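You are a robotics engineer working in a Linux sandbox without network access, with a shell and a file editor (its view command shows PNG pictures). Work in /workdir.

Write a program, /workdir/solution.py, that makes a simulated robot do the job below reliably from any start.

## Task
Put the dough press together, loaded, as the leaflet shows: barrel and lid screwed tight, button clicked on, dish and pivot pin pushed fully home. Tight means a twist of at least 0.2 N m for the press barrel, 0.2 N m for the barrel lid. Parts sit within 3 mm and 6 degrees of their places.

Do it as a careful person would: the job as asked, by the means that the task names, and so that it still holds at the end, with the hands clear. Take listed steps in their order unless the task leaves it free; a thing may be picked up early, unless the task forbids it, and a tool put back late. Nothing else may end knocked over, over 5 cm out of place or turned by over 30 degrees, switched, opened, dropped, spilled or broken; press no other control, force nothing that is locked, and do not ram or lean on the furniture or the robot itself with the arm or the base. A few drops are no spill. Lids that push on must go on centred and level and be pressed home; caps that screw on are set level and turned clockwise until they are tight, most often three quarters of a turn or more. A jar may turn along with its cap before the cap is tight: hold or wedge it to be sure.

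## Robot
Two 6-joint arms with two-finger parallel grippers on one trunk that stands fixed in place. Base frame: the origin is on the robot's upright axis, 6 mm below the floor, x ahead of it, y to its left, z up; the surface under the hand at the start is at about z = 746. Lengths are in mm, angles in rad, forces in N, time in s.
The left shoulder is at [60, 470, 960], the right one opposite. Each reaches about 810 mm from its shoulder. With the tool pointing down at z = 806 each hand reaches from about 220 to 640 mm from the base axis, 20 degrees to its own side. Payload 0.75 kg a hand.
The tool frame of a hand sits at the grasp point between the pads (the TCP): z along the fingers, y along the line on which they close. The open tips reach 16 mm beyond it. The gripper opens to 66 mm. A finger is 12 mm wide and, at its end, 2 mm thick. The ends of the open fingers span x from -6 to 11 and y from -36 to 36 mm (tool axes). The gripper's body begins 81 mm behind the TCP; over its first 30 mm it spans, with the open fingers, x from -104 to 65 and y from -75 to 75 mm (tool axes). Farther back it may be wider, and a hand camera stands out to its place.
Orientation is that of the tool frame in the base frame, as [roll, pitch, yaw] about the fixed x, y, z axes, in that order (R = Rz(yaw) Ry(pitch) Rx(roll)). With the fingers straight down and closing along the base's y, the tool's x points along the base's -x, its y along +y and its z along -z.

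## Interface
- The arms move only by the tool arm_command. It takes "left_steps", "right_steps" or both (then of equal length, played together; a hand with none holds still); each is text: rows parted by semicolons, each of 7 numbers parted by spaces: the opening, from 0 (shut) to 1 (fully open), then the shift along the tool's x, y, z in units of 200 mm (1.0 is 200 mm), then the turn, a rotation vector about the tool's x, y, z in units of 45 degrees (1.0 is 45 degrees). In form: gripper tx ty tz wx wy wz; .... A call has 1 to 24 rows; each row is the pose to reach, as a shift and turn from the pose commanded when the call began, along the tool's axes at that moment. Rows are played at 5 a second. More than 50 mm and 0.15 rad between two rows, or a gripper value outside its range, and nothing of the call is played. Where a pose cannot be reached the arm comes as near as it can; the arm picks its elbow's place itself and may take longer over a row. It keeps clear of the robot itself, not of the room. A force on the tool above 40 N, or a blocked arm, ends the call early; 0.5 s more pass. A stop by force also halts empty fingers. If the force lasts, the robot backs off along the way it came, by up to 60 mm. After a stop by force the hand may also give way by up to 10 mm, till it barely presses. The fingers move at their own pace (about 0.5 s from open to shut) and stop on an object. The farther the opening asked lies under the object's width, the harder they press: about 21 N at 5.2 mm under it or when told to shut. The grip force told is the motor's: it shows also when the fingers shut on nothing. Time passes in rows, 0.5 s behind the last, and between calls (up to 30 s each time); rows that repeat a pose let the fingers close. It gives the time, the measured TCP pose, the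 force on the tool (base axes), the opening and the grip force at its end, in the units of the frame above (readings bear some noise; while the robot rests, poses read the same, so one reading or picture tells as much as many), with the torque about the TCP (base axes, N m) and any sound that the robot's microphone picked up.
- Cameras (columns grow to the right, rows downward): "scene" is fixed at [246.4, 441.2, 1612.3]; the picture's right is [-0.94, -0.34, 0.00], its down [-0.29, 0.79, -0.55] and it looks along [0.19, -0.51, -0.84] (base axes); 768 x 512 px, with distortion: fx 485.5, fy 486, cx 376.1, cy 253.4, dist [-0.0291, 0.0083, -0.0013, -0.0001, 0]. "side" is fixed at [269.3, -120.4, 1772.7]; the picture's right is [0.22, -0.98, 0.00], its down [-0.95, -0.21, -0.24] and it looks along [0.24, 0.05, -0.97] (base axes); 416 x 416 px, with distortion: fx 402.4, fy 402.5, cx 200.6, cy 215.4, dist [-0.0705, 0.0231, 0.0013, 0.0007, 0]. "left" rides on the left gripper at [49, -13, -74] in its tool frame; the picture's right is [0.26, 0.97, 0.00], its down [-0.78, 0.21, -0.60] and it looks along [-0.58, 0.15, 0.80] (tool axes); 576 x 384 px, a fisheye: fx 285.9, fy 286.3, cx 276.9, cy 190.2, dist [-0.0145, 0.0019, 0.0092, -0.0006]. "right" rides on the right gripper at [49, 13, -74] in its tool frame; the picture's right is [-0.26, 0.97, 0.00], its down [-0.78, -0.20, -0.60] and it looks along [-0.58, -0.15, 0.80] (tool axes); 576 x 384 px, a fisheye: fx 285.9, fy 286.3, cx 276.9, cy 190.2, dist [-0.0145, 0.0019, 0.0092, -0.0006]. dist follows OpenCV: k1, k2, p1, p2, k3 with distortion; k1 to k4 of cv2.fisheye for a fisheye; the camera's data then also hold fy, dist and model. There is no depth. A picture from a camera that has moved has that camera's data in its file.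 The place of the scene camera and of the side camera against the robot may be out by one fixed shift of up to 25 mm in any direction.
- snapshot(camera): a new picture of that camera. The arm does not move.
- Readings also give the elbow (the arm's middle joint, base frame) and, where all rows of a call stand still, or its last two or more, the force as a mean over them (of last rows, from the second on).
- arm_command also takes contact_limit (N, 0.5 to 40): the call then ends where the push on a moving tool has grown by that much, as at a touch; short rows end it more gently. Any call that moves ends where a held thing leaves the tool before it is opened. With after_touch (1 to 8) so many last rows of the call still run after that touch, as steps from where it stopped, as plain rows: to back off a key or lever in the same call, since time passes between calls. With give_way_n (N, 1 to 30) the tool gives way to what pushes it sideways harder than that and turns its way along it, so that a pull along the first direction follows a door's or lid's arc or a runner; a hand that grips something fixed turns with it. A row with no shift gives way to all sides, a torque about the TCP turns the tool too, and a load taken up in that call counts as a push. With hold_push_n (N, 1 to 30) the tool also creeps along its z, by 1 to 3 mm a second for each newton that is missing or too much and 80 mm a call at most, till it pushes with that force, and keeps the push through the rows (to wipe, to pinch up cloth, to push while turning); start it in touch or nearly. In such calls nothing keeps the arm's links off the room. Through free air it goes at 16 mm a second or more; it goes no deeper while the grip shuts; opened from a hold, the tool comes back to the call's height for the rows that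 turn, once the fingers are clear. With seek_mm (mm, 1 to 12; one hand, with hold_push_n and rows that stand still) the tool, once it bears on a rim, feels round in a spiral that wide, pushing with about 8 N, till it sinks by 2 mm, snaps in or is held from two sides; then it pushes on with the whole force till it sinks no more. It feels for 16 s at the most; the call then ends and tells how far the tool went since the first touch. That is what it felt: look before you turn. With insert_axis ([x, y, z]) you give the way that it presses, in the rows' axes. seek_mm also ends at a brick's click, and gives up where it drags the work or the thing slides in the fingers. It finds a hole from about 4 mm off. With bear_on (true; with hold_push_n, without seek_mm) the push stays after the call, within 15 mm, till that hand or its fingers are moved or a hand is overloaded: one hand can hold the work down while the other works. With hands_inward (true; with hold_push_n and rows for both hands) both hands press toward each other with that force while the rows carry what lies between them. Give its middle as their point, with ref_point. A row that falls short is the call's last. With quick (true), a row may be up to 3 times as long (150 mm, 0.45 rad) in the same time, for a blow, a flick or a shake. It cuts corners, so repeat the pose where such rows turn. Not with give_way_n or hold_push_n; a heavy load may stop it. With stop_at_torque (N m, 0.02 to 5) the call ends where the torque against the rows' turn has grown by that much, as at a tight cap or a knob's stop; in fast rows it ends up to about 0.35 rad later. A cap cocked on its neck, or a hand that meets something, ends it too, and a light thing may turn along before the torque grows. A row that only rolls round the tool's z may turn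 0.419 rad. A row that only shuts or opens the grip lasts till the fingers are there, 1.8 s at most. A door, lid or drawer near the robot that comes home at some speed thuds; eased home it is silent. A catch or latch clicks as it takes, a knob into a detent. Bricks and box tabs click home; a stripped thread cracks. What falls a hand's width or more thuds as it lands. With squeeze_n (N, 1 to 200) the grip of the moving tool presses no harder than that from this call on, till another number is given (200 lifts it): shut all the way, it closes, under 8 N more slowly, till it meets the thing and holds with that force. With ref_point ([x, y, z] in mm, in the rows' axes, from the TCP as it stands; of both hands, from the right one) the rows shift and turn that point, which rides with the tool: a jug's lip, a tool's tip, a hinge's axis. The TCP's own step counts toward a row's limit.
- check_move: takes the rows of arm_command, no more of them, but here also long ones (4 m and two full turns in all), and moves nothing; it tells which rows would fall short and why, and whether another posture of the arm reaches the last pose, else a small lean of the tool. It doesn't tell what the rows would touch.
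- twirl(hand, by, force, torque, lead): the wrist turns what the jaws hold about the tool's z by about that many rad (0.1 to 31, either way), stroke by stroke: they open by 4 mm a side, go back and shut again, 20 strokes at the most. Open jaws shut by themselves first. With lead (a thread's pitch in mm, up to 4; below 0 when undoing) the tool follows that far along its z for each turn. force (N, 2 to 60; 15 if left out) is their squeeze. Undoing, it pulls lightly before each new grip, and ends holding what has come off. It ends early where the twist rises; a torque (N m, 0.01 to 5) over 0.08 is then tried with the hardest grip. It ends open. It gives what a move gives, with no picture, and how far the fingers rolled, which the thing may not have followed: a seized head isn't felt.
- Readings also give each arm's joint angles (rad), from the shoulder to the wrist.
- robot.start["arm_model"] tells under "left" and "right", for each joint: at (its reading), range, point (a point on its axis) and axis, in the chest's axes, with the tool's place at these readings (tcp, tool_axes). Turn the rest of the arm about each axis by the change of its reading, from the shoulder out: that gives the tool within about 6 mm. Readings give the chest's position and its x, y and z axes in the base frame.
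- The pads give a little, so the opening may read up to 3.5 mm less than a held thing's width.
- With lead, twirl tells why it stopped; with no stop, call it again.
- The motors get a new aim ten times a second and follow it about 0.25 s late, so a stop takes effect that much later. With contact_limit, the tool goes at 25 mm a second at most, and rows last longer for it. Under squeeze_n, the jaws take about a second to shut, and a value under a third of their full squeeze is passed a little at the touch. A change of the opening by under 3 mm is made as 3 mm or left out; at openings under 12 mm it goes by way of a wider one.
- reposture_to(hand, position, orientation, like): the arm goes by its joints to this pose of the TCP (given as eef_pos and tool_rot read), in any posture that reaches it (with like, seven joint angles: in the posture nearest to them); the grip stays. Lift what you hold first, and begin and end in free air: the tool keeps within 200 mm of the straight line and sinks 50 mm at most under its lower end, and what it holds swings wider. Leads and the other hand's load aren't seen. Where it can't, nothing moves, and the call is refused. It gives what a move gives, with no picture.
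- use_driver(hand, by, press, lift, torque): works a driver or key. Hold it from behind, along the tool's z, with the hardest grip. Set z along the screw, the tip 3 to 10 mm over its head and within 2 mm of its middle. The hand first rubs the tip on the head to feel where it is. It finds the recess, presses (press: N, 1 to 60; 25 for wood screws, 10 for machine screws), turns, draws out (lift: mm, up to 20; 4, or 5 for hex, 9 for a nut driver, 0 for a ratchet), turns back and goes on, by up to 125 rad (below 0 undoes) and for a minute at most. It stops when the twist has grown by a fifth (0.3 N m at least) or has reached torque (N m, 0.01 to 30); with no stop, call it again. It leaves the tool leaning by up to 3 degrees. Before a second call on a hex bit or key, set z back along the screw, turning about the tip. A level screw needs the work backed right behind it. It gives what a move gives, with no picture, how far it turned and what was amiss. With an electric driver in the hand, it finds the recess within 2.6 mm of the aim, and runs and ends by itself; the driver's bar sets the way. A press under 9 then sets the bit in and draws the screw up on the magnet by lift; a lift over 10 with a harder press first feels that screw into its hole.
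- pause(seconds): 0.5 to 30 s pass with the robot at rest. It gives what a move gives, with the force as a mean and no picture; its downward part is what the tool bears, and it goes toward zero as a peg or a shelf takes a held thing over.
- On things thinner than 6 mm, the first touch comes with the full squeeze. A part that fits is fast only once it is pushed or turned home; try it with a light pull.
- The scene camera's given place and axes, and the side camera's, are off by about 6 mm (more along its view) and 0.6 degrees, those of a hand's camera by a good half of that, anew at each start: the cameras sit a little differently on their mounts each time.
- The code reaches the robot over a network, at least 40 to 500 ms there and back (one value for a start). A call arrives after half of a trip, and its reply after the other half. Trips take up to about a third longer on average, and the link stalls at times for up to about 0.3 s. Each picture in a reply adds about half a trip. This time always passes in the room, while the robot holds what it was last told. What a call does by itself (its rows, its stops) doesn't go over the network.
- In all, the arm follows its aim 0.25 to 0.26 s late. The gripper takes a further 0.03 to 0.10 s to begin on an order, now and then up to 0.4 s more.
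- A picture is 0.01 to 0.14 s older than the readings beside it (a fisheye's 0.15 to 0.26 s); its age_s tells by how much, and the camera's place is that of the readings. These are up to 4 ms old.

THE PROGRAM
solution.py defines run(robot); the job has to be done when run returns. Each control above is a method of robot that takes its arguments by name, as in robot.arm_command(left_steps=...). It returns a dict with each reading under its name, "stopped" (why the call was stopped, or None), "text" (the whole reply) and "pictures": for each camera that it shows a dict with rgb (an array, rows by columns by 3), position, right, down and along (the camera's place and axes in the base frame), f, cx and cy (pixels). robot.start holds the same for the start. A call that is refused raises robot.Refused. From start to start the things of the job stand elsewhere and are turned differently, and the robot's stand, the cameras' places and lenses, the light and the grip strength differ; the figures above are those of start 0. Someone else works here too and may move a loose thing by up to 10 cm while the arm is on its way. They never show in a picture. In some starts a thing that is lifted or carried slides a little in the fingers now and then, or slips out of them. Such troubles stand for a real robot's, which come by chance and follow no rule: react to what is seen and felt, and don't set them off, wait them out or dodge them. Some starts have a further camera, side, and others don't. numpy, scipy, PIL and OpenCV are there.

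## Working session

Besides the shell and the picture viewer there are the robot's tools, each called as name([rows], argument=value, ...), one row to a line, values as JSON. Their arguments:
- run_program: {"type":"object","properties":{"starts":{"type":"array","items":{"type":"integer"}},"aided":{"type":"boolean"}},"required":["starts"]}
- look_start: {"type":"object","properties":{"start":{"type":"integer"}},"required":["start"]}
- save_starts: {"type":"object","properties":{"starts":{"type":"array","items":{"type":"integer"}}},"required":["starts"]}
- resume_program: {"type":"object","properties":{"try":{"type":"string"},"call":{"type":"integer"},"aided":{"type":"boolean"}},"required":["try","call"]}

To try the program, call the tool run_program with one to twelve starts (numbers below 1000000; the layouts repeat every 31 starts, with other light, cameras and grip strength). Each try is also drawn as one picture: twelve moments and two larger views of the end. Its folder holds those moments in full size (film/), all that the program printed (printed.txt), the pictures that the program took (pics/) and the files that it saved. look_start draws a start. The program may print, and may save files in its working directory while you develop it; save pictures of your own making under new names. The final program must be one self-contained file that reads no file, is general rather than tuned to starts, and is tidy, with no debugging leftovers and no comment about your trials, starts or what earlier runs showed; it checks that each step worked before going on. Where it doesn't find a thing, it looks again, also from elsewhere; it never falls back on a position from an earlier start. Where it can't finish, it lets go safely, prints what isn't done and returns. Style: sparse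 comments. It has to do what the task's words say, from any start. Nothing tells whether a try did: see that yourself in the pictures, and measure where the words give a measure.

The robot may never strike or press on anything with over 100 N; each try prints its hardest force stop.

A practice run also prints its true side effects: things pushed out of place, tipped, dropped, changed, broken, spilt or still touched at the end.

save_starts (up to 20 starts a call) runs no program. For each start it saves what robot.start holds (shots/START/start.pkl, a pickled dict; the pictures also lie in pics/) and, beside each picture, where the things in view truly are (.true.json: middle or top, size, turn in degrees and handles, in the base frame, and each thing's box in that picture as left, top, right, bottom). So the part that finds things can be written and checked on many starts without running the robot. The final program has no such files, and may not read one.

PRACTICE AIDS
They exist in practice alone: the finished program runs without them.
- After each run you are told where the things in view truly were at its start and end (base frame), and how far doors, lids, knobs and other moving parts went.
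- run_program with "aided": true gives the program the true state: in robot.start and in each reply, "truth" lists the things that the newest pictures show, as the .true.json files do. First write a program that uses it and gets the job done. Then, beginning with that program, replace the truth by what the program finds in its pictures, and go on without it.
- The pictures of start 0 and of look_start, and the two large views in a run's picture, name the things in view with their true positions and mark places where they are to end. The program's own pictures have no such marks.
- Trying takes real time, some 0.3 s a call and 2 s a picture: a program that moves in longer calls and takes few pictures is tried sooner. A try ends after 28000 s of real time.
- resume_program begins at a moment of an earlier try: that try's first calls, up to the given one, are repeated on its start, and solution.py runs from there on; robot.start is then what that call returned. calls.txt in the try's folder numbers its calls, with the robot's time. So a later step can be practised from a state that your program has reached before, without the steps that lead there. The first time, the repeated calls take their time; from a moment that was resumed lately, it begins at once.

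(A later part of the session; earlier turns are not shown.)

```bash
cd /workdir; ls; wc -l src/*.py
```

```text
dev
keep
pics
runs
shots
solution.py
src
start0
tools
v
   115 src/a_math.py
   215 src/b_solids.py
    40 src/c_hand.py
   222 src/d_track.py
   199 src/e_arm.py
    55 src/f_calibration.py
    90 src/g_parts.py
   114 src/h_bench.py
   113 src/i_sight.py
   161 src/ia_survey.py
   252 src/j_handling.py
   442 src/k_steps.py
   197 src/l_stand.py
    87 src/m_run.py
    81 src/y_debug.py
  2383 total
```

```bash
cd /workdir; cat src/k_steps.py
```

```text
# ---------------------------------------------------------------- fitting a part to the press

SEATS = {DISH: shift(0, -23.6, 16.1), DIE: shift(z=65.3), BARREL: shift(z=100), DOUGH: shift(z=80), PLUNGER: shift(z=120.5),
         LID: shift(z=131.7), BUTTON: shift(z=169.3), LEVER: PIVOT @ inv(LEVER_HOLE), PIN: PIVOT @ rz(np.pi / 2) @ shift(-5)}
# Offsets from the seat, in the stand's frame: where the part is brought to, where it meets the press, where it is let go.
WAYS = {thing: np.outer(heights, UP) for thing, heights in (
    (DIE, (34, 4, 0)), (BARREL, (48, 18, 4)), (DOUGH, (88, 58, 36)), (PLUNGER, (48, 18, 0)), (LID, (76, 46, 5)),
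    (BUTTON, (39, 9, 0)))}
WAYS[DISH] = np.array([(0, -78, 38), (0, -66, 3), (0, -18, -2)])
WAYS[LEVER] = np.array([(-36, 0, 30), (-22, 0, 6), (0, 0, 6)])
WAYS[PIN] = np.array([(0, -55, 20), (0, -34, 0), (0, 0, 0)])
POKES = {DISH: pinches((0, -62, 11), (90, 270), TILTS[:3]), BUTTON: pinches((0, 0, 21), range(0, 360, 15), TILTS[:2]),
         PIN: pinches((-32, 0, 0), [0], TILTS[1:6])}
INWARD, CLEAR = np.array([0., 1., 0.]), 65 * UP
MIDWAY = np.array([320, 0])


def seating(bench, thing):
    """Gives a function of arm and grasp that tells the cost and the tool pose of seating the part; and the least cost."""
    ends = [end for end in (np.eye(4), FLIP) if end[2, 2] not in bench.wrong_ends[-1:]] if thing is BARREL else [np.eye(4)]
    seats, way = np.concatenate([bench.stand @ SEATS[thing] @ end @ thing.twins for end in ends]), WAYS[thing] @ bench.stand[:3, :3].T
    known = {(arm, id(grasp)): best_tool(bench, arm, thing, grasp, seats, way) for arm in bench.arms for grasp in thing.grasps}
    return lambda arm, grasp: known[arm, id(grasp)], min(map(first, known.values()))


def handy(bench, thing):
    """What a spot on the table should be like to bring the part from there to its seat, at once or after a new grip."""
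    def onward(arm, grasp):
        extra = min(seated(arm, other)[0] + 5 * (other is not grasp) for other in thing.grasps) - least
        return 2 * extra if extra < 10 else np.inf

    seated, least = seating(bench, thing)
    return [(LANE, bench.stand)] * (DISH not in bench.fitted), MIDWAY + bench.whim, onward if least < np.inf else None


def put_by(bench, arm):
    set_down(bench, arm, find_spot(bench, arm.held, [(0, arm, carrying(arm, np.eye(4)))], *handy(bench, arm.held))[1])


def fetch(bench, thing):
    """Picks the part up with a grasp that suits its seat, if need be by way of a better place on the table.

    Gives the arm, and the seat turned as suits that arm.
    """
    seated, least = seating(bench, thing)
    for patience in (4, 8, 16, 99, 99):
        takes = grips(bench, thing, bench.loose[thing])
        cost, *take = min(((cost + 2 * seated(*take[:2])[0], *take) for cost, *take in takes), key=first, default=[np.inf])
        if cost < 2 * least + patience:
            arm, grasp, _ = take
            note('FETCH', thing.name, arm.side, 'tilt', deg(np.arctan2(grasp[2, 0], -grasp[2, 2])), 'cost', cost, 'seat', seated(arm, grasp)[0], least)  #D
            pick(bench, thing, *take)
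            return arm, inv(bench.stand) @ seated(arm, grasp)[1] @ inv(grasp)
        try:
            if takes:
                set_aside(bench, thing, *handy(bench, thing))
            else:
                draw_nearer(bench, thing)
        except Blocked:
            if cost == np.inf or thing not in bench.loose:
                raise
    raise Blocked(f'no way to bring the {thing.name} to its place')


def sight(bench, arm):
    """Measures the held part and the press in one picture; gives the stand's pose as this arm must take it here."""
    view = View(bench, arm)
    if arm.held:
        view.find_held()
    for spread in ((1.5, 1.5, 1.5, .35, .35, .35), (6, 6, 2, .4, .4, 4)):
        fit = view.find_press(spread)
        if fit.score > .5:
            return fit.world
    raise Trouble('the stand is not where it was')


def line_up(bench, arm, seat):
    """Brings the held part to rest just short of where it meets the press; gives the tool pose that would seat it."""
    start, entry, end = WAYS[arm.held]
    back = unit(entry - end)
    bench.travel(arm, carrying(arm, bench.stand @ moved(seat, start)))
    arm.haven = carrying(arm, bench.stand @ moved(seat, entry + 14 * back))
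    arm.glide(arm.haven, 6, .6)
    for gap in (9, 4):
        stand = sight(bench, arm)
        arm.glide(carrying(arm, stand @ moved(seat, entry + gap * back)), 2, .6)
    arm.glide(carrying(arm, stand @ moved(seat, entry + 2 * back)), 2, .6)
    arm.seat = seat
    tell(arm.held)  #D
    return carrying(arm, stand @ seat)


def slide_in(bench, arm, seat, way, slack, *feeding):
    """Feeds the held part in sideways; gives the tool pose that seats it, wherever the stand has been pushed to by then."""
    if not feed(arm, moved(line_up(bench, arm, seat), WAYS[arm.held][2]), way, *feeding):
        raise Trouble(f'the {arm.held.name} does not go in')
    view = View(bench, arm)
    fit = max((view.find_press((spread, spread, 2, .4, .4, spread / 2)) for spread in (2, 10)), key=lambda fit: fit.merit)
    tool = carrying(arm, fit.world @ seat)
    note('DEPTH', arm.held.name, (tool - arm.tool())[:3, 3] @ way, fit.score)  #D
    if fit.score < .5 or (tool - arm.tool())[:3, 3] @ way > slack:
        raise Trouble(f'the stand gave way to the {arm.held.name}')
    return tool


def press_home(arm, way, firmness, most, push=0):
    """Pushes on till the tool stays firmness mm behind its aim."""
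    start = arm.tool(arm.aim)
    for depth in np.arange(2.5, most, 2.5):
        aim = moved(start, way * depth)
        if arm.solve(aim) is None or -arm.glide(aim, 2, push=way * push) @ way > firmness:
            break


@contextlib.contextmanager
def poking(bench, thing, way, short):
    """Sets an arm's fingertips before a part that is up to short mm from its seat, and takes them away afterwards."""
    offsets = np.array([30 * UP, 0 * UP, 8 * way]) - (short + 8) * way
    seats, passed = [bench.stand @ SEATS[thing]], offsets @ bench.stand[:3, :3].T
    cost, arm, touch = min(((best_tool(bench, arm, thing, touch, seats, passed)[0], arm, touch)
                            for arm, touch in itertools.product(bench.arms, POKES[thing])), key=first)
    if cost == np.inf:
        raise Blocked(f'the {thing.name} is out of reach')
    arm.opening, touch = OPEN / 2, SEATS[thing] @ touch
    bench.travel(arm, bench.stand @ moved(touch, offsets[0]))
    stand, arm.opening = sight(bench, arm), thing.width / 3
    for offset in (offsets[1] + 12 * UP, offsets[1], -3 * way):
        arm.glide(stand @ moved(touch, offset), 4, .3)
    yield arm
    arm.glide(stand @ moved(touch, -8 * way), 4)
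    arm.glide(arm.haven, 10, .3)


def inspect(bench, thing, spread, tilts=(50, 40, 30)):
    """Looks at a fitted part from beside the column; gives its pose in the stand's frame."""
    def askew(arm, azimuth):
        return abs(np.cos(arm.bearing(bench.stand[:, 3]) + rad(azimuth) - heading(bench.stand))) + abs(azimuth) / 100

    def seen(view, stand, wider=1):
        fit = view.find(thing.shape, view.camera @ stand @ seat, np.multiply(spread, wider), frame(seat.T, thing.middle), [thing])
        return fit.score, inv(stand) @ fit.pose, view, stand

    seat, sides = bench.fitted[thing], sorted(itertools.product(bench.arms, (0, -20, 20, -40, 40)), key=lambda side: askew(*side))
    views = (view for tilt in tilts for arm, azimuth in sides
             for view in views_of(bench, place(bench.stand @ seat, thing.middle), [(azimuth, tilt, 200)], [arm]))
    finds = []
    for view in itertools.islice(views, 3):
        stand = view.find(STAND.shape, bench.stand, (4, 4, 2, .4, .4, 4), shift(20, 0, 60), [STAND])
        if stand.score > .55:
            bench.calibration.disturb(2, .03)
            bench.calibration.update(view.arm, stand)
            finds.append(seen(view, stand.pose))
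            if finds[-1][0] > .65:
                break
    if not finds:
        raise Trouble('the stand is not where it was')
    score, pose, *_ = max(finds, key=first)
    note('SEEN', thing.name, place(pose - seat, thing.middle), deg(untwist(pose @ inv(seat))[3:]), score); tell(thing, STAND)  #D
    if score < .45:
        unfit(bench, thing, max((seen(*find[2:], wider=4) for find in finds), key=first)[1])
    return pose


def offset_seen(bench, thing, *looks):
    return place(inspect(bench, thing, *looks) - bench.fitted[thing], thing.middle)


def unfit(bench, thing, pose):
    bench.loose[thing] = bench.stand @ pose
    note('UNFIT', place(pose, thing.middle), deg(untwist(pose @ inv(bench.fitted[thing]))[3:]))  #D
    del bench.fitted[thing]
    raise Trouble(f'the {thing.name} is not in its place')


def let_go(bench, arm, seat, way=None):
    thing = arm.held
    bench.fitted[thing] = seat @ rz(heading(arm.grasp @ arm.hold) if thing is DIE else 0)
    release(arm, thing.opening, way)
    tell(thing)  #D


def lower(bench, thing, *depths):
    """Sets a round part down along the press's axis, unless it is there already."""
    if thing not in bench.fitted:
        arm, seat = fetch(bench, thing)
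        if not feed(arm, line_up(bench, arm, seat), -UP, 0 * UP, *depths) and thing is not DIE:
            raise Trouble(f'the {thing.name} does not go in')
        let_go(bench, arm, seat, CLEAR)


def screwing(bench, height):
    """The cost, the arm and the tool's pose in the stand's frame halfway through a stroke."""
    options = [(arm, aimed(UP * height, rad(azimuth), 0)) for arm in bench.arms for azimuth in (0, 180)]
    return min(((strain(arm, bench.stand @ moved(rz(rad([40, -40, 0])) @ tool, np.outer([0, 0, 30], UP))).max(), arm, tool)
                for arm, tool in options), key=first)


def tighten(arm):
    """Raises the twist little by little; tells whether it became high or stayed so."""
    twists = []
    for least in (-1, 0, .1, .15, .2, .2, .2):
        arm.send([arm.order + np.eye(6)[5] * .03] * 2)
        twists.append(arm.torque)
        if not least < arm.torque < .45:
            break
    note('TIGHTEN', np.array(twists), arm.width)  #D
    return arm.torque >= .45 or min(twists[-3:]) > .32


def rise_of(bench, thing):
    return offset_seen(bench, thing, (1, 1, 5, 1, 1, .1))[2]


def screw(bench, thing):
    """Turns a part clockwise, in strokes that keep the fingers off the column; tells whether it came tight."""
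    seat, rise = bench.fitted[thing], np.clip(rise_of(bench, thing), 0, 9)
    _, arm, middle = screwing(bench, place(seat, thing.points)[:, 2].max() + 7)
    arm.opening = OPEN
    bench.travel(arm, bench.stand @ shift(z=rise + 30) @ middle)
    arm.glide(bench.stand @ shift(z=rise + 22) @ middle, 5, .4)
    try:
        bench.fitted[thing] = moved(seat, rise * UP)
        start, tight = sight(bench, arm) @ rz(rad(40)) @ middle, False
    finally:
        bench.fitted[thing] = seat
    arm.glide(shift(z=rise + 10) @ start, 12, .4)
    for stroke in range(15):
        arm.settle(shift(z=max(rise - stroke / 2, 0)) @ start, 14)
        arm.grip(0)
        if not thing.fills(arm.width):
            raise Trouble(f'the grip missed the {thing.name}')
        try:
            arm.follow([arm.aim + np.eye(6)[5] * rad(angle) for angle in range(4, 73, 4)], stop_at_torque=.24)
            note('stroke', arm.torque, arm.width)  #D
            tight = arm.torque > .2 and tighten(arm)
        except Stopped:
            tight = tighten(arm)
        tell(thing, STAND)  #D
        if tight:
            break
        arm.relax()
        arm.grip(OPEN)
        arm.recover()
    release(arm, OPEN, CLEAR)
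    if tight and rise_of(bench, thing) > 1.5:
        raise Trouble(f'the {thing.name} is not screwed home')
    return tight


# ---------------------------------------------------------------- the steps of the leaflet

def dish_is_home(bench, within):
    _, along, up = offset_seen(bench, DISH, (2, 6, 1, .5, .5, 2), (15, 28, 5, 40))
    return abs(along) < within and up < 3


def slide_dish_in(bench):
    if DISH not in bench.fitted:
        arm, seat = fetch(bench, DISH)
        tool = line_up(bench, arm, seat)
        for offset in ((0, -54, -2), WAYS[DISH][2]):
            arm.glide(moved(tool, bench.stand[:3, :3] @ offset), 4)
        let_go(bench, arm, seat)
    for firmness in (4, 7, 10):
        with poking(bench, DISH, INWARD, 22) as arm:
            press_home(arm, bench.stand[:3, 1], firmness, 2 * firmness + 8)
        if dish_is_home(bench, 1.3):
            return
    raise Trouble('the dish does not go home')


def seat_die(bench):
    lower(bench, DIE, 1.5, 2)
    offset = offset_seen(bench, DIE, (1.5, 1.5, 2, 1.5, 1.5, 20), (12, 22, 2))
    if norm(offset) > 2.5:
        unfit(bench, DIE, moved(bench.fitted[DIE], offset))


def screw_barrel_on(bench):
    """Only one end takes the thread; where the barrel slides right down or turns freely, it is turned over."""
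    for _ in range(3):
        if BARREL not in bench.fitted:
            arm, seat = fetch(bench, BARREL)
            tool, foot = line_up(bench, arm, seat), -38 * seat[2, 2] * UP
            if not feed(arm, tool, -UP, foot, 2.5, 12):
                raise Trouble('the barrel does not go on')
            if (arm.tool() - tool)[2, 3] < 3 and len(bench.wrong_ends) != 1 and feed(arm, arm.haven, UP, foot, 6):
                bench.wrong_ends.append(np.sign(seat[2, 2]))
                put_by(bench, arm)
                continue
            let_go(bench, arm, seat)
        if screw(bench, BARREL):
            return
        seat = bench.fitted.pop(BARREL)
        bench.loose[BARREL] = bench.stand @ seat
        bench.wrong_ends.append(np.sign(seat[2, 2]))
    raise Trouble('the barrel does not come tight')


def straddling(bench, offset):
    """The cost, arm, opening and tool pose, in the stand's frame, that put a fingertip between the dough and the barrel's wall.

    Opening, lean and the camera's side keep the hand off the column.
    """
    def option(arm, turn, righted):
        side = wrap(np.arctan2(offset[1], offset[0]) + rad(turn))
        opening, lean = (12, 13 - righted / 2) if abs(side) < rad(52) else (36, 6 - righted)
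        touch, = pinches((opening / 2, 0, 0), [270 if side > 0 else 90], [0], -5)
        tool = rz(side) @ shift(25, 0, 116.5) @ ry(rad(-lean)) @ touch
        cost = strain(arm, bench.stand @ moved(tool, np.outer([0, 100], UP))).max()
        return cost + (turn / 25) ** 2 + righted / 4, arm, opening, tool

    return min(itertools.starmap(option, itertools.product(bench.arms, range(-50, 51, 10), (0, 3, 6))), key=first)


def edge_dough_in(bench, arm, opening, tool, by):
    arm.opening, inward = opening, -unit(tool[:3, 3] * [1, 1, 0])
    bench.travel(arm, bench.stand @ moved(tool, 3 * inward + 100 * UP))
    arm.glide(bench.stand @ moved(tool, 4 * inward + 42 * UP), 10, .4)
    stand = sight(bench, arm)
    for gap, height in ((3.5, 28), (2.5, 8), (0, 6), (0, 0), (by, 0), (by, 8), (3, 30)):
        arm.glide(stand @ moved(tool, gap * inward + height * UP), 2 + height / 8, .4 * (height > 7))
        tell(DOUGH)  #D
    arm.glide(arm.haven, 10, .3)


def load_dough(bench):
    """The roll is let go halfway in, since the open fingers do not fit into the barrel, and then edged to the middle."""
    def aside():
        return offset_seen(bench, DOUGH, (2, 2, 1.5, .5, .5, .1), (-5, 6, 16))[:2]

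    lower(bench, DOUGH, 41, 48, 4.5)
    offset = aside()
    for by in (1.3, 2.2, 3):
        cost, *reach = straddling(bench, offset)
        if norm(offset) > 2 and cost < np.inf:
            edge_dough_in(bench, *reach, by)
            offset = aside()
    if norm(offset) > 2.9:
        print("Not done: centring the dough, which lies against the barrel's wall.")


def insert_plunger(bench):
    lower(bench, PLUNGER, 4, 7)
    offset = offset_seen(bench, PLUNGER, (1, 1, 8, 2, 2, .1))
    if offset[2] > 8:
        unfit(bench, PLUNGER, moved(bench.fitted[PLUNGER], offset))


def screw_lid_on(bench):
    lower(bench, LID, 7.5, 9)
    if not screw(bench, LID):
        raise Trouble('the lid does not come tight')


def click_button_on(bench):
    """The push goes through the dough, which bears a brief one without a dent."""
    def clicked():
        return any('snap' in arm.heard for arm in bench.arms)

    lower(bench, BUTTON, 4, 5.5)
    inspect(bench, BUTTON, (1.5, 1.5, 3, 2, 2, .1))
    with poking(bench, BUTTON, -UP, 5) as arm:
        for depth, rows in ((32, 1), (39, 1), (46, 1), (46, 2), (46, 3)):
            if not clicked():
                arm.jab(-depth * UP, rows)
                note('JAB', depth, arm.heard); tell(PLUNGER)  #D
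    if not clicked():
        raise Trouble('the button does not click')


def rolling(bench, pose):
    """The cost, half the turn and the grip with which the lever can be twisted by its round rod."""
    rods = pinches((-46, 0, 0), (0, 180), TILTS, -2)
    return min(((cost + best_tool(bench, arm, LEVER, grasp, [pose @ roll @ roll])[0], roll, arm, grasp, tool) for roll in rx(rad([-34, 34]))
                for cost, arm, grasp, tool in grips(bench, LEVER, pose, [roll.T @ rod for rod in rods])
                if arm.line(tool, pose @ roll @ roll @ grasp, 8)), key=first, default=[np.inf])


def roll_lever_over(bench, arm):
    """Lays the held lever down where there is room, and stands it on a narrow face."""
    spots = (spot for spot in free_spots(bench, LEVER, [], MIDWAY + bench.whim)
             if best_tool(bench, arm, LEVER, inv(arm.hold), [spot])[0] < 8 and rolling(bench, spot)[0] < 12)
    spot = min(itertools.islice(spots, 6), key=lambda spot: rolling(bench, spot)[0], default=None)
    if spot is None:
        raise Blocked('the lever cannot be rolled over')
    _, roll, roller, grasp, tool = rolling(bench, spot)
    set_down(bench, arm, spot)
    take_hold(bench, LEVER, roller, grasp, tool)
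    for turn in (roll, roll @ roll):
        roller.glide(shift(z=3) @ bench.loose[LEVER] @ turn @ grasp)
    release(roller, 24)


def fetch_lever(bench):
    for _ in range(3):
        arm, seat = fetch(bench, LEVER)
        if not holds_lever_flat(arm):
            return arm, seat
        roll_lever_over(bench, arm)
    raise Trouble('the lever lies on its side')


def lay_lever_in(bench):
    if LEVER not in bench.fitted:
        (arm, seat), way = fetch_lever(bench), bench.stand[:3, 0]
        tool = slide_in(bench, arm, seat, way, 12, (96, 0, 0), 4, 8, 3.6)
        for along in range(3, 15, 2):
            if -arm.glide(moved(tool, along * way + 4 * UP), 2) @ way > 1.5:
                break
            tell(LEVER)  #D
        for more, height in ((.5, 2), (.5, 0), (-.5, -3)):
            arm.glide(moved(tool, (along + more) * way + height * UP), 2)
            tell(LEVER)  #D
        let_go(bench, arm, seat)
    pose = inspect(bench, LEVER, (3, .7, 2, .3, 2, 1))
    if norm((pose @ LEVER_HOLE - PIVOT)[::2, 3]) > 2.5:
        unfit(bench, LEVER, pose)


def push_pin_home(bench):
    way = bench.stand[:3, 1]
    if PIN not in bench.fitted:
        arm, seat = fetch(bench, PIN)
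        slide_in(bench, arm, seat, way, 18, (25, 0, 0), 1, 3, 4.5, 5)
        let_go(bench, arm, seat, 20 * UP - 20 * way)
    for briskness in (0, 18, 26):
        short = -offset_seen(bench, PIN, (1, 6, .8, 2, .1, 4), (5, 18, 30))[1]
        if short < 1:
            return
        with poking(bench, PIN, INWARD, short) as arm:
            if briskness:
                arm.jab(way * briskness, 3)
            else:
                press_home(arm, way, 4, 8, 12)
    raise Trouble('the pin does not go home')


def check_dish(bench):
    """The work on the press can shake the dish out a little."""
    if DISH not in bench.fitted or not dish_is_home(bench, 1.7):
        slide_dish_in(bench)
```

```bash
cd /workdir; cat src/g_parts.py src/i_sight.py; cat dev/dough3.py
```

```text
# ---------------------------------------------------------------- the things

def pinches(point, azimuths, tilts, depth=0):
    """Grasps with the pads at the point, or depth mm past it, as the tool's poses in the part's frame."""
    return [aimed(point, rad(azimuth), rad(tilt)) @ shift(z=depth) @ inv(PAD) for azimuth in azimuths for tilt in tilts]


class Thing:
    """rests are its poses on the table, the usual one first; twins are the turns that leave it the same.

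    It can be lifted by its grasps, and slid by its drags.
    """

    def __init__(self, name, shape, rests=(np.eye(4),), twins=(np.eye(4),), width=0., grasps=(), drags=(), squeeze=200, weight=0):
        self.name, self.shape, self.rests, self.twins, self.weight = name, shape, rests, twins, weight
        self.width, self.grasps, self.drags, self.squeeze, self.opening = width, grasps, drags, squeeze, min(OPEN, width + 18)
        eyes = np.array([(1, 1, 1), (-1, -1, 1), (1, -1, -1), (-1, 1, -1)]) * 900.
        points = np.concatenate([edge[0] for solid in shape for eye in eyes for edge in solid.edges(eye, 12)])
        self.points = points[np.unique((points / 4).round(), axis=0, return_index=True)[1]]
        self.middle = (points.min(0) + points.max(0)) / 2
        self.radius = norm(points - self.middle, axis=1).max()

    def gap(self, pose, points, limit=60.):
        local = (points - pose[:3, 3]) @ pose[:3, :3]
        local = local[norm(local - self.middle, axis=1) < self.radius + limit]
        return min(limit, *(solid.gap(local).min() for solid in self.shape)) if len(local) else limit

    def fills(self, width):
        return -(10 if self.squeeze < 10 else 5) < width - self.width < 4

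    def spins_at(self, pose):
        return self.twins is SPINS and abs(pose[2, 2]) > .9


FLIP = rx(np.pi)
SPINS = rz(rad(np.arange(0, 360, 15)))
TILTS = (0, 12, 22, 32, 42, 50, -15, -30)

# The stand's origin lies on the table under the ring, with the column towards +x.
PIVOT = shift(72.3, 0, 193.5)
STAND = Thing('stand', [
    Box('red', (-60, 105), (-75, 65), (3.7, 13), 1), Box('red', (56.8, 89.8), (-12.95, 12.95), (13, 175.4), 1),
    Box('red', (58.5, 90.1), (7, 13.4), (175.4, 205.8)), Box('red', (58.5, 90.1), (-7, -13.4), (175.4, 205.8)),
    Box('red', (81, 91.3), (-7, 7), (175.4, 204.2)), Box('red', (30, 56.8), (-10.9, 10.9), (44.7, 61)),
    Tube('red', 32, (50.3, 61.2), 20), Tube('steel', 24.35, (61.2, 69.1), 19.75),
    Box('red', (-34, -31), (-71, 42), (13, 16.5)), Box('red', (31, 34), (-71, 42), (13, 16.5)),
    Box('red', (-31, 31), (36.8, 42.3), (13, 21.5)),
    *(Placed(Holes(3.7), PIVOT @ shift(y=-13.4 * side) @ rx(side * np.pi / 2)) for side in (-1, 1))])

DISH_RIMS = [Rim('white', (27.6, 56.6), 7.9, 17, 1, 0), Rim('white', (24.9, 53.9), 5.2, 17, -1, 0),
             Rim('grey', (26.3, 55.3), 6.9, 1, 1, -1)]
DISH = Thing('dish', DISH_RIMS + [Hull(np.concatenate([edge[0] for rim in DISH_RIMS[::2] for edge in rim.edges(None, 6)]))],
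             twins=SPINS[::12], width=55, grasps=pinches((0, -40, 11), (90, 270), (0, 12, 22, 32, -15, -30)),
             drags=[shift(z=11 + abs(roll) / 5) @ ry(rad(roll)) @ grasp for roll in (-7, 7, -13, 13) for y in (-44, 0)
                    for grasp in pinches((0, y, 0), (90, 270), TILTS[:4])])
DIE = Thing('die', [Tube('grey', 23.8, (3.8, 14.4), bevel=.6), Tube('grey', 19, (0, 3.8)),
                    Placed(Holes(1.15, np.concatenate([circle(max(1, 6 * i), 5.75 * i) for i in range(4)])), shift(z=14.4))],
            twins=SPINS, width=47.6, grasps=pinches((0, 0, 12), [0], TILTS), weight=.7)
BARREL_GRASPS = pinches((0, 0, 9), [0], (-35, -45, -55, -65, 35, 45, 55), 12)
BARREL = Thing('barrel', [Tube('gold', 28.45, (-38, 38), 25.1, .5)],
               [shift(z=28.7) @ ry(np.pi / 2), shift(z=38), shift(z=38) @ FLIP], SPINS, 57,
               BARREL_GRASPS + [FLIP @ grasp for grasp in BARREL_GRASPS],
               [end @ rz(rad(roll)) @ grasp for end, roll, z in itertools.product((np.eye(4), FLIP), (0, 5, 10), (-29, 0, 29))
                for grasp in pinches((0, 0, z), [0], range(-140, -30, 10), -3.5)], weight=3.7)
DOUGH = Thing('dough', [Tube('green', 21.9, (4.5, 36.2)), Tube('green', 18, (40, 40.2)), Tube('green', 18, (0, .2))],
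              twins=SPINS, width=43.4, grasps=pinches((0, 0, 33), [0], TILTS), squeeze=4)
PLUNGER = Thing('plunger', [Tube('white', 24.7, (0, 7.2), bevel=.6), Tube('grey', 6, (7.2, 57), bevel=1.5)],
                twins=SPINS, width=12, grasps=pinches((0, 0, 36), [0], TILTS))
LID = Thing('lid', [Tube('gold', 28.8, (5.2, 19), 6.6, 1), Tube('gold', 24, (0, 5.2), 6.6)],
            twins=SPINS, width=57.2, grasps=pinches((0, 0, 14), [0], TILTS), weight=2)
BUTTON = Thing('button', [Tube('black', 13.85, (0, 16.3), bevel=.8)],
               twins=SPINS, width=27.7, grasps=pinches((0, 0, 10), [0], TILTS))
LEVER_HOLE = shift(88.2)
LEVER = Thing('lever', [Box('red', (-24.2, 96.2), (-6.1, 6.1), (-7.85, 7.85), .6), Ball('black', 13.95, (-81.5, 0, 0)),
                        Placed(Tube('grey', 5.5, (-69, -24.2)), ry(np.pi / 2)),
                        *(Placed(Holes(3.45), LEVER_HOLE @ shift(y=-6.1 * side) @ rx(side * np.pi / 2)) for side in (-1, 1))],
              [shift(z=11) @ ry(rad(2.2))], width=12.2, grasps=pinches((12, 0, 1), (0, 180), TILTS + (-42,)),
              drags=[rx(rad(roll)) @ grasp for roll in (0, -13, 13, -24, 24) for x in (-15, 50, 86)
                     for grasp in pinches((x, 0, 2 + abs(roll) / 6), (0, 180), TILTS[:6])], weight=2.3)
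PIN = Thing('pin', placed([Tube('black', 9.75, (-25.5, -8.4), bevel=.8), Tube('grey', 3, (-8.4, 25.6), bevel=1)], ry(np.pi / 2)),
            [shift(z=9.75)], rx(rad([0, -12, 12, -24, 24])), 19.5, pinches((-17, 0, 0), (0, 180), TILTS))
CRADLE = Thing('cradle', [Box('wood', (-32.4, 27.8), (-25.2, 25.2), (0, 3)),
                          *(Box('wood', (7.9, 21.7), (3.4 * side, 25.2 * side), (3, 15.4)) for side in (-1, 1))])
IN_CRADLE, ON_SAUCER = shift(z=14.4), shift(z=5)
SAUCER = Thing('saucer', [Tube('white', 45, (9, 13), 36), Tube('white', 36, (0, 5))])
LEAFLET = Thing('leaflet', [Placed(Box('white', (0, 3), (-210, 210), (0, 280)), ry(rad(20)))])
LANE = Thing('dish lane', [Box('none', (-30, 30), (-160, -75), (0, 20))])
COLUMN = Thing('column', STAND.shape[1:5])
FINGERS = Thing('fingers', [Tube('none', 30, (-60, -50)), Tube('none', 14, (6, 16))])
HAND = Thing('hand', [Box('none', *ends) for ends in PALM] + finger_solids(30))
# ---------------------------------------------------------------- measuring with the hand cameras

def holds_lever_flat(arm):
    return arm.held is LEVER and arm.width > LEVER.width + 1.3


class View:
    """A new picture from an arm's camera."""

    def __init__(self, bench, arm):
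        self.bench, self.arm, self.q = bench, arm, arm.q
        self.picture = Picture(bench.robot.snapshot(camera=arm.side)['pictures'][arm.side])
        self.hand = [(finger_solids(arm.width), inv(arm.mount))]
        self.fits = []  #D
        LOG.append(('snap', arm.side, CALLS[0], dict(self.picture.data), arm.q, arm.width, arm.mount, self.camera, self.fits, dict(TRUTH)))  #D

    @property
    def camera(self):
        return self.arm.camera(self.q)

    def blockers(self, without):
        arm, back = self.arm, inv(self.camera)
        held = [(arm.held.shape, inv(arm.mount) @ arm.hold)] if arm.held not in (None, *without) else []
        return self.hand + held + [(thing.shape, back @ pose) for thing, pose in self.bench.poses(without).items()]

    def find(self, shape, pose, spread, basis=np.eye(4), without=(), wide=True):
        """Fits the shape near a pose; the fit's world is where it was found."""
        guess = Guess(shape, inv(self.camera) @ pose, spread, basis, self.blockers(without))
        fit = search(self.picture, guess) if wide else Fit(self.picture, guess)
        fit.world = self.camera @ fit.pose
        self.fits.append(record(fit))  #D
        note('  fit', [t.name for t in without][:1], 'score', fit.score, 'n', fit.count, 'moved', fit.world[:3, 3] - pose[:3, 3], deg(untwist(fit.world @ inv(pose))[3:]))  #D
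        return fit

    def find_press(self, spread):
        """Fits the stand together with what is fitted to it."""
        return self.find(self.bench.press, self.bench.stand, spread, shift(20, 0, 60), [STAND, *{BARREL, LID} & set(self.bench.fitted)])

    def find_held(self, play=.05):
        """Measures how the held thing sits in the fingers; it is taken to have slid only where that fits clearly better."""
        arm, shape, blockers = self.arm, self.arm.held.shape, self.blockers([self.arm.held])
        if arm.held is DOUGH:
            shape = placed(shape, np.diag([1, arm.width / DOUGH.width, 1, 1]))
        if holds_lever_flat(arm):
            shape = placed(shape, rx(np.pi / 2))
        fit = Fit(self.picture, Guess(shape, inv(arm.mount) @ arm.hold, [.05] * 6, inv(arm.hold) @ PAD, blockers))
        slides = [(sunk, (6, .05, 6, .05, 12, .1)) for sunk in ((0, 14, 28) if arm.held is BARREL else [0])]
        for sunk, spread in [(0, (2.5, play, 2.5, play, 1, 1))] + slides:
            hold = moved(arm.mount @ fit.pose, -sunk * arm.tool()[2, :3])
            other = search(self.picture, Guess(shape, inv(arm.mount) @ hold, spread, inv(hold) @ PAD, blockers))
            MERITS.append((fit.merit, other.merit))  #D
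            if other.merit > fit.merit + .04 and other.score > spread[0] / 10:
                fit = other
        change = untwist(inv(PAD) @ arm.mount @ fit.pose @ inv(arm.hold) @ PAD)  #D
        note('  held', arm.held.name, 'score', fit.score, fit.merit, 'n', fit.count, 'moved', change[:3], deg(change[3:]))  #D
        self.fits.append(record(fit))  #D
        if fit.score > .45:
            arm.hold = arm.mount @ fit.pose


def gazing(arm, point, azimuth, tilt, distance, roll=0.):
    """A tool pose from which the camera sees the point beyond the fingertips."""
    tool = aimed((0, 0, 0), arm.bearing(point) + rad(azimuth), rad(tilt), rad(roll))
    return frame(tool, point - place(tool @ arm.mount @ rx(rad(15)), UP * distance))


def view_from(bench, arm, pose, room=20):
    """Takes a picture from the tool pose, if the arm can get there."""
    if arm.stuck_at(pose) or bench.clearance(arm, arm.solve(pose), OPEN, bench.poses(), floor=30) < room:
        return None
    arm.opening = OPEN
    try:
        bench.travel(arm, pose)
    except Blocked:
        return None
    except Stopped:
        arm.stops.append(pose)
        return None
    return View(bench, arm)


def views_of(bench, point, gazes, arms):
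    for arm, gaze in itertools.product(arms, gazes):
        view = view_from(bench, arm, gazing(arm, point, *gaze))
        if view:
            yield view


STAND_GAZES = ((0, 45, 300, 0), (35, 40, 280, 0), (-35, 40, 280, 0), (0, 15, 330, 60), (0, 20, 330, -60),
               (20, 55, 280, -40), (-20, 55, 280, 40), (0, 30, 380, 30), (0, 40, 380, -30))


def measure_stand(bench, arms, count, spread=20):
    """Looks at the stand from several sides; this also calibrates the arm. Gives up after three misses."""
    taken = []
    for view in views_of(bench, place(bench.stand, (25, 0, 70)), STAND_GAZES, arms):
        fit = view.find_press(np.array([1, 1, 1, .25, .25, .4]) * (spread if sum(taken) < 2 else 6))
        taken.append(fit.score > .55 and bench.calibration.update(view.arm, fit))
        note('  calibration', getattr(bench.calibration, 'surprise', 0.), view.arm.errors, bench.calibration.state[32:])  #D
        if sum(taken) == count or len(taken) - sum(taken) == 3:
            break
    return sum(taken) >= min(count, 3) and taken[-1]


def find_near(view, thing, pose, spread, wide=True):
    """Fits a thing that lies within some spreads of the pose."""
    shapes = {CRADLE: [CRADLE.shape + placed(PIN.shape, IN_CRADLE)], LEVER: [LEVER.shape, placed(LEVER.shape, rx(np.pi / 2))]}
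    turning = 25 if thing is DIE else .1 if thing.spins_at(pose) else spread * min(2, 100 / thing.radius)
    lean = 5 if thing.spins_at(pose) and pose[2, 3] > view.bench.table + 60 else .4
    fit = max((view.find(shape, pose, (spread, spread, 2, lean, lean, turning), frame(pose.T, 0), [thing] + [PIN] * (thing is CRADLE), wide)
               for shape in shapes.get(thing, [thing.shape])), key=lambda fit: fit.merit)
    fit.world = frame(rz(heading(fit.world @ inv(pose))) @ pose, fit.world[:3, 3])
    return fit
import sys,re; sys.path.insert(0,'/workdir/tools')
from L import *
order=list(SEATS); t=DOUGH; seat=SEATS[t]; R=[]
def sh(r,b=21.7): return [Tube('green', b, (4.5, 36.2)), Tube('green', r, (40, 40.2)), Tube('green', r, (0, .2))]
V=[(DOUGH.shape,(2,2,1.5,.5,.5,.1),0)]
for d in sorted(sum((glob.glob('/workdir/runs/'+g) for g in sys.argv[1].split(',')),[])):
    run=d.split('/')[-1]; S={l[2]:l for l in shots(run)}
    for m in re.finditer(r'(\d+) SEEN (dough) .*\n\d+ TRUE \w+ \[(.*?)\]',open(d+'/out.txt').read()):
        s=S[int(m[1])]
        if len(s[8])<2: continue
        true=np.array(m[3].split(),float); row=[]
        for shape,sp,withbarrel in V:
            st=s[8][0]['pose']; hand=[(finger_solids(s[5]),inv(s[6]))]
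            if withbarrel: st=search(P(s),Guess(STAND.shape+placed(BARREL.shape,SEATS[BARREL]),st,(1,1,1,.3,.3,.3),shift(20,0,60),hand)).pose
            bl=hand+[(STAND.shape,st)]+[(o.shape,st@SEATS[o]) for o in order[:order.index(t)]]
            f=search(P(s),Guess(shape,st@seat,sp,frame(seat.T,t.middle),bl)); o=place(inv(st)@f.pose,t.middle); row.append([*(o-true),f.score,norm(o[:2])])
        R.append(row)
R=np.array(R); print(len(R)); print(R.mean(0)); print(R.std(0))
print(np.sort(R[:,0,3]).round(2)[:12])
```

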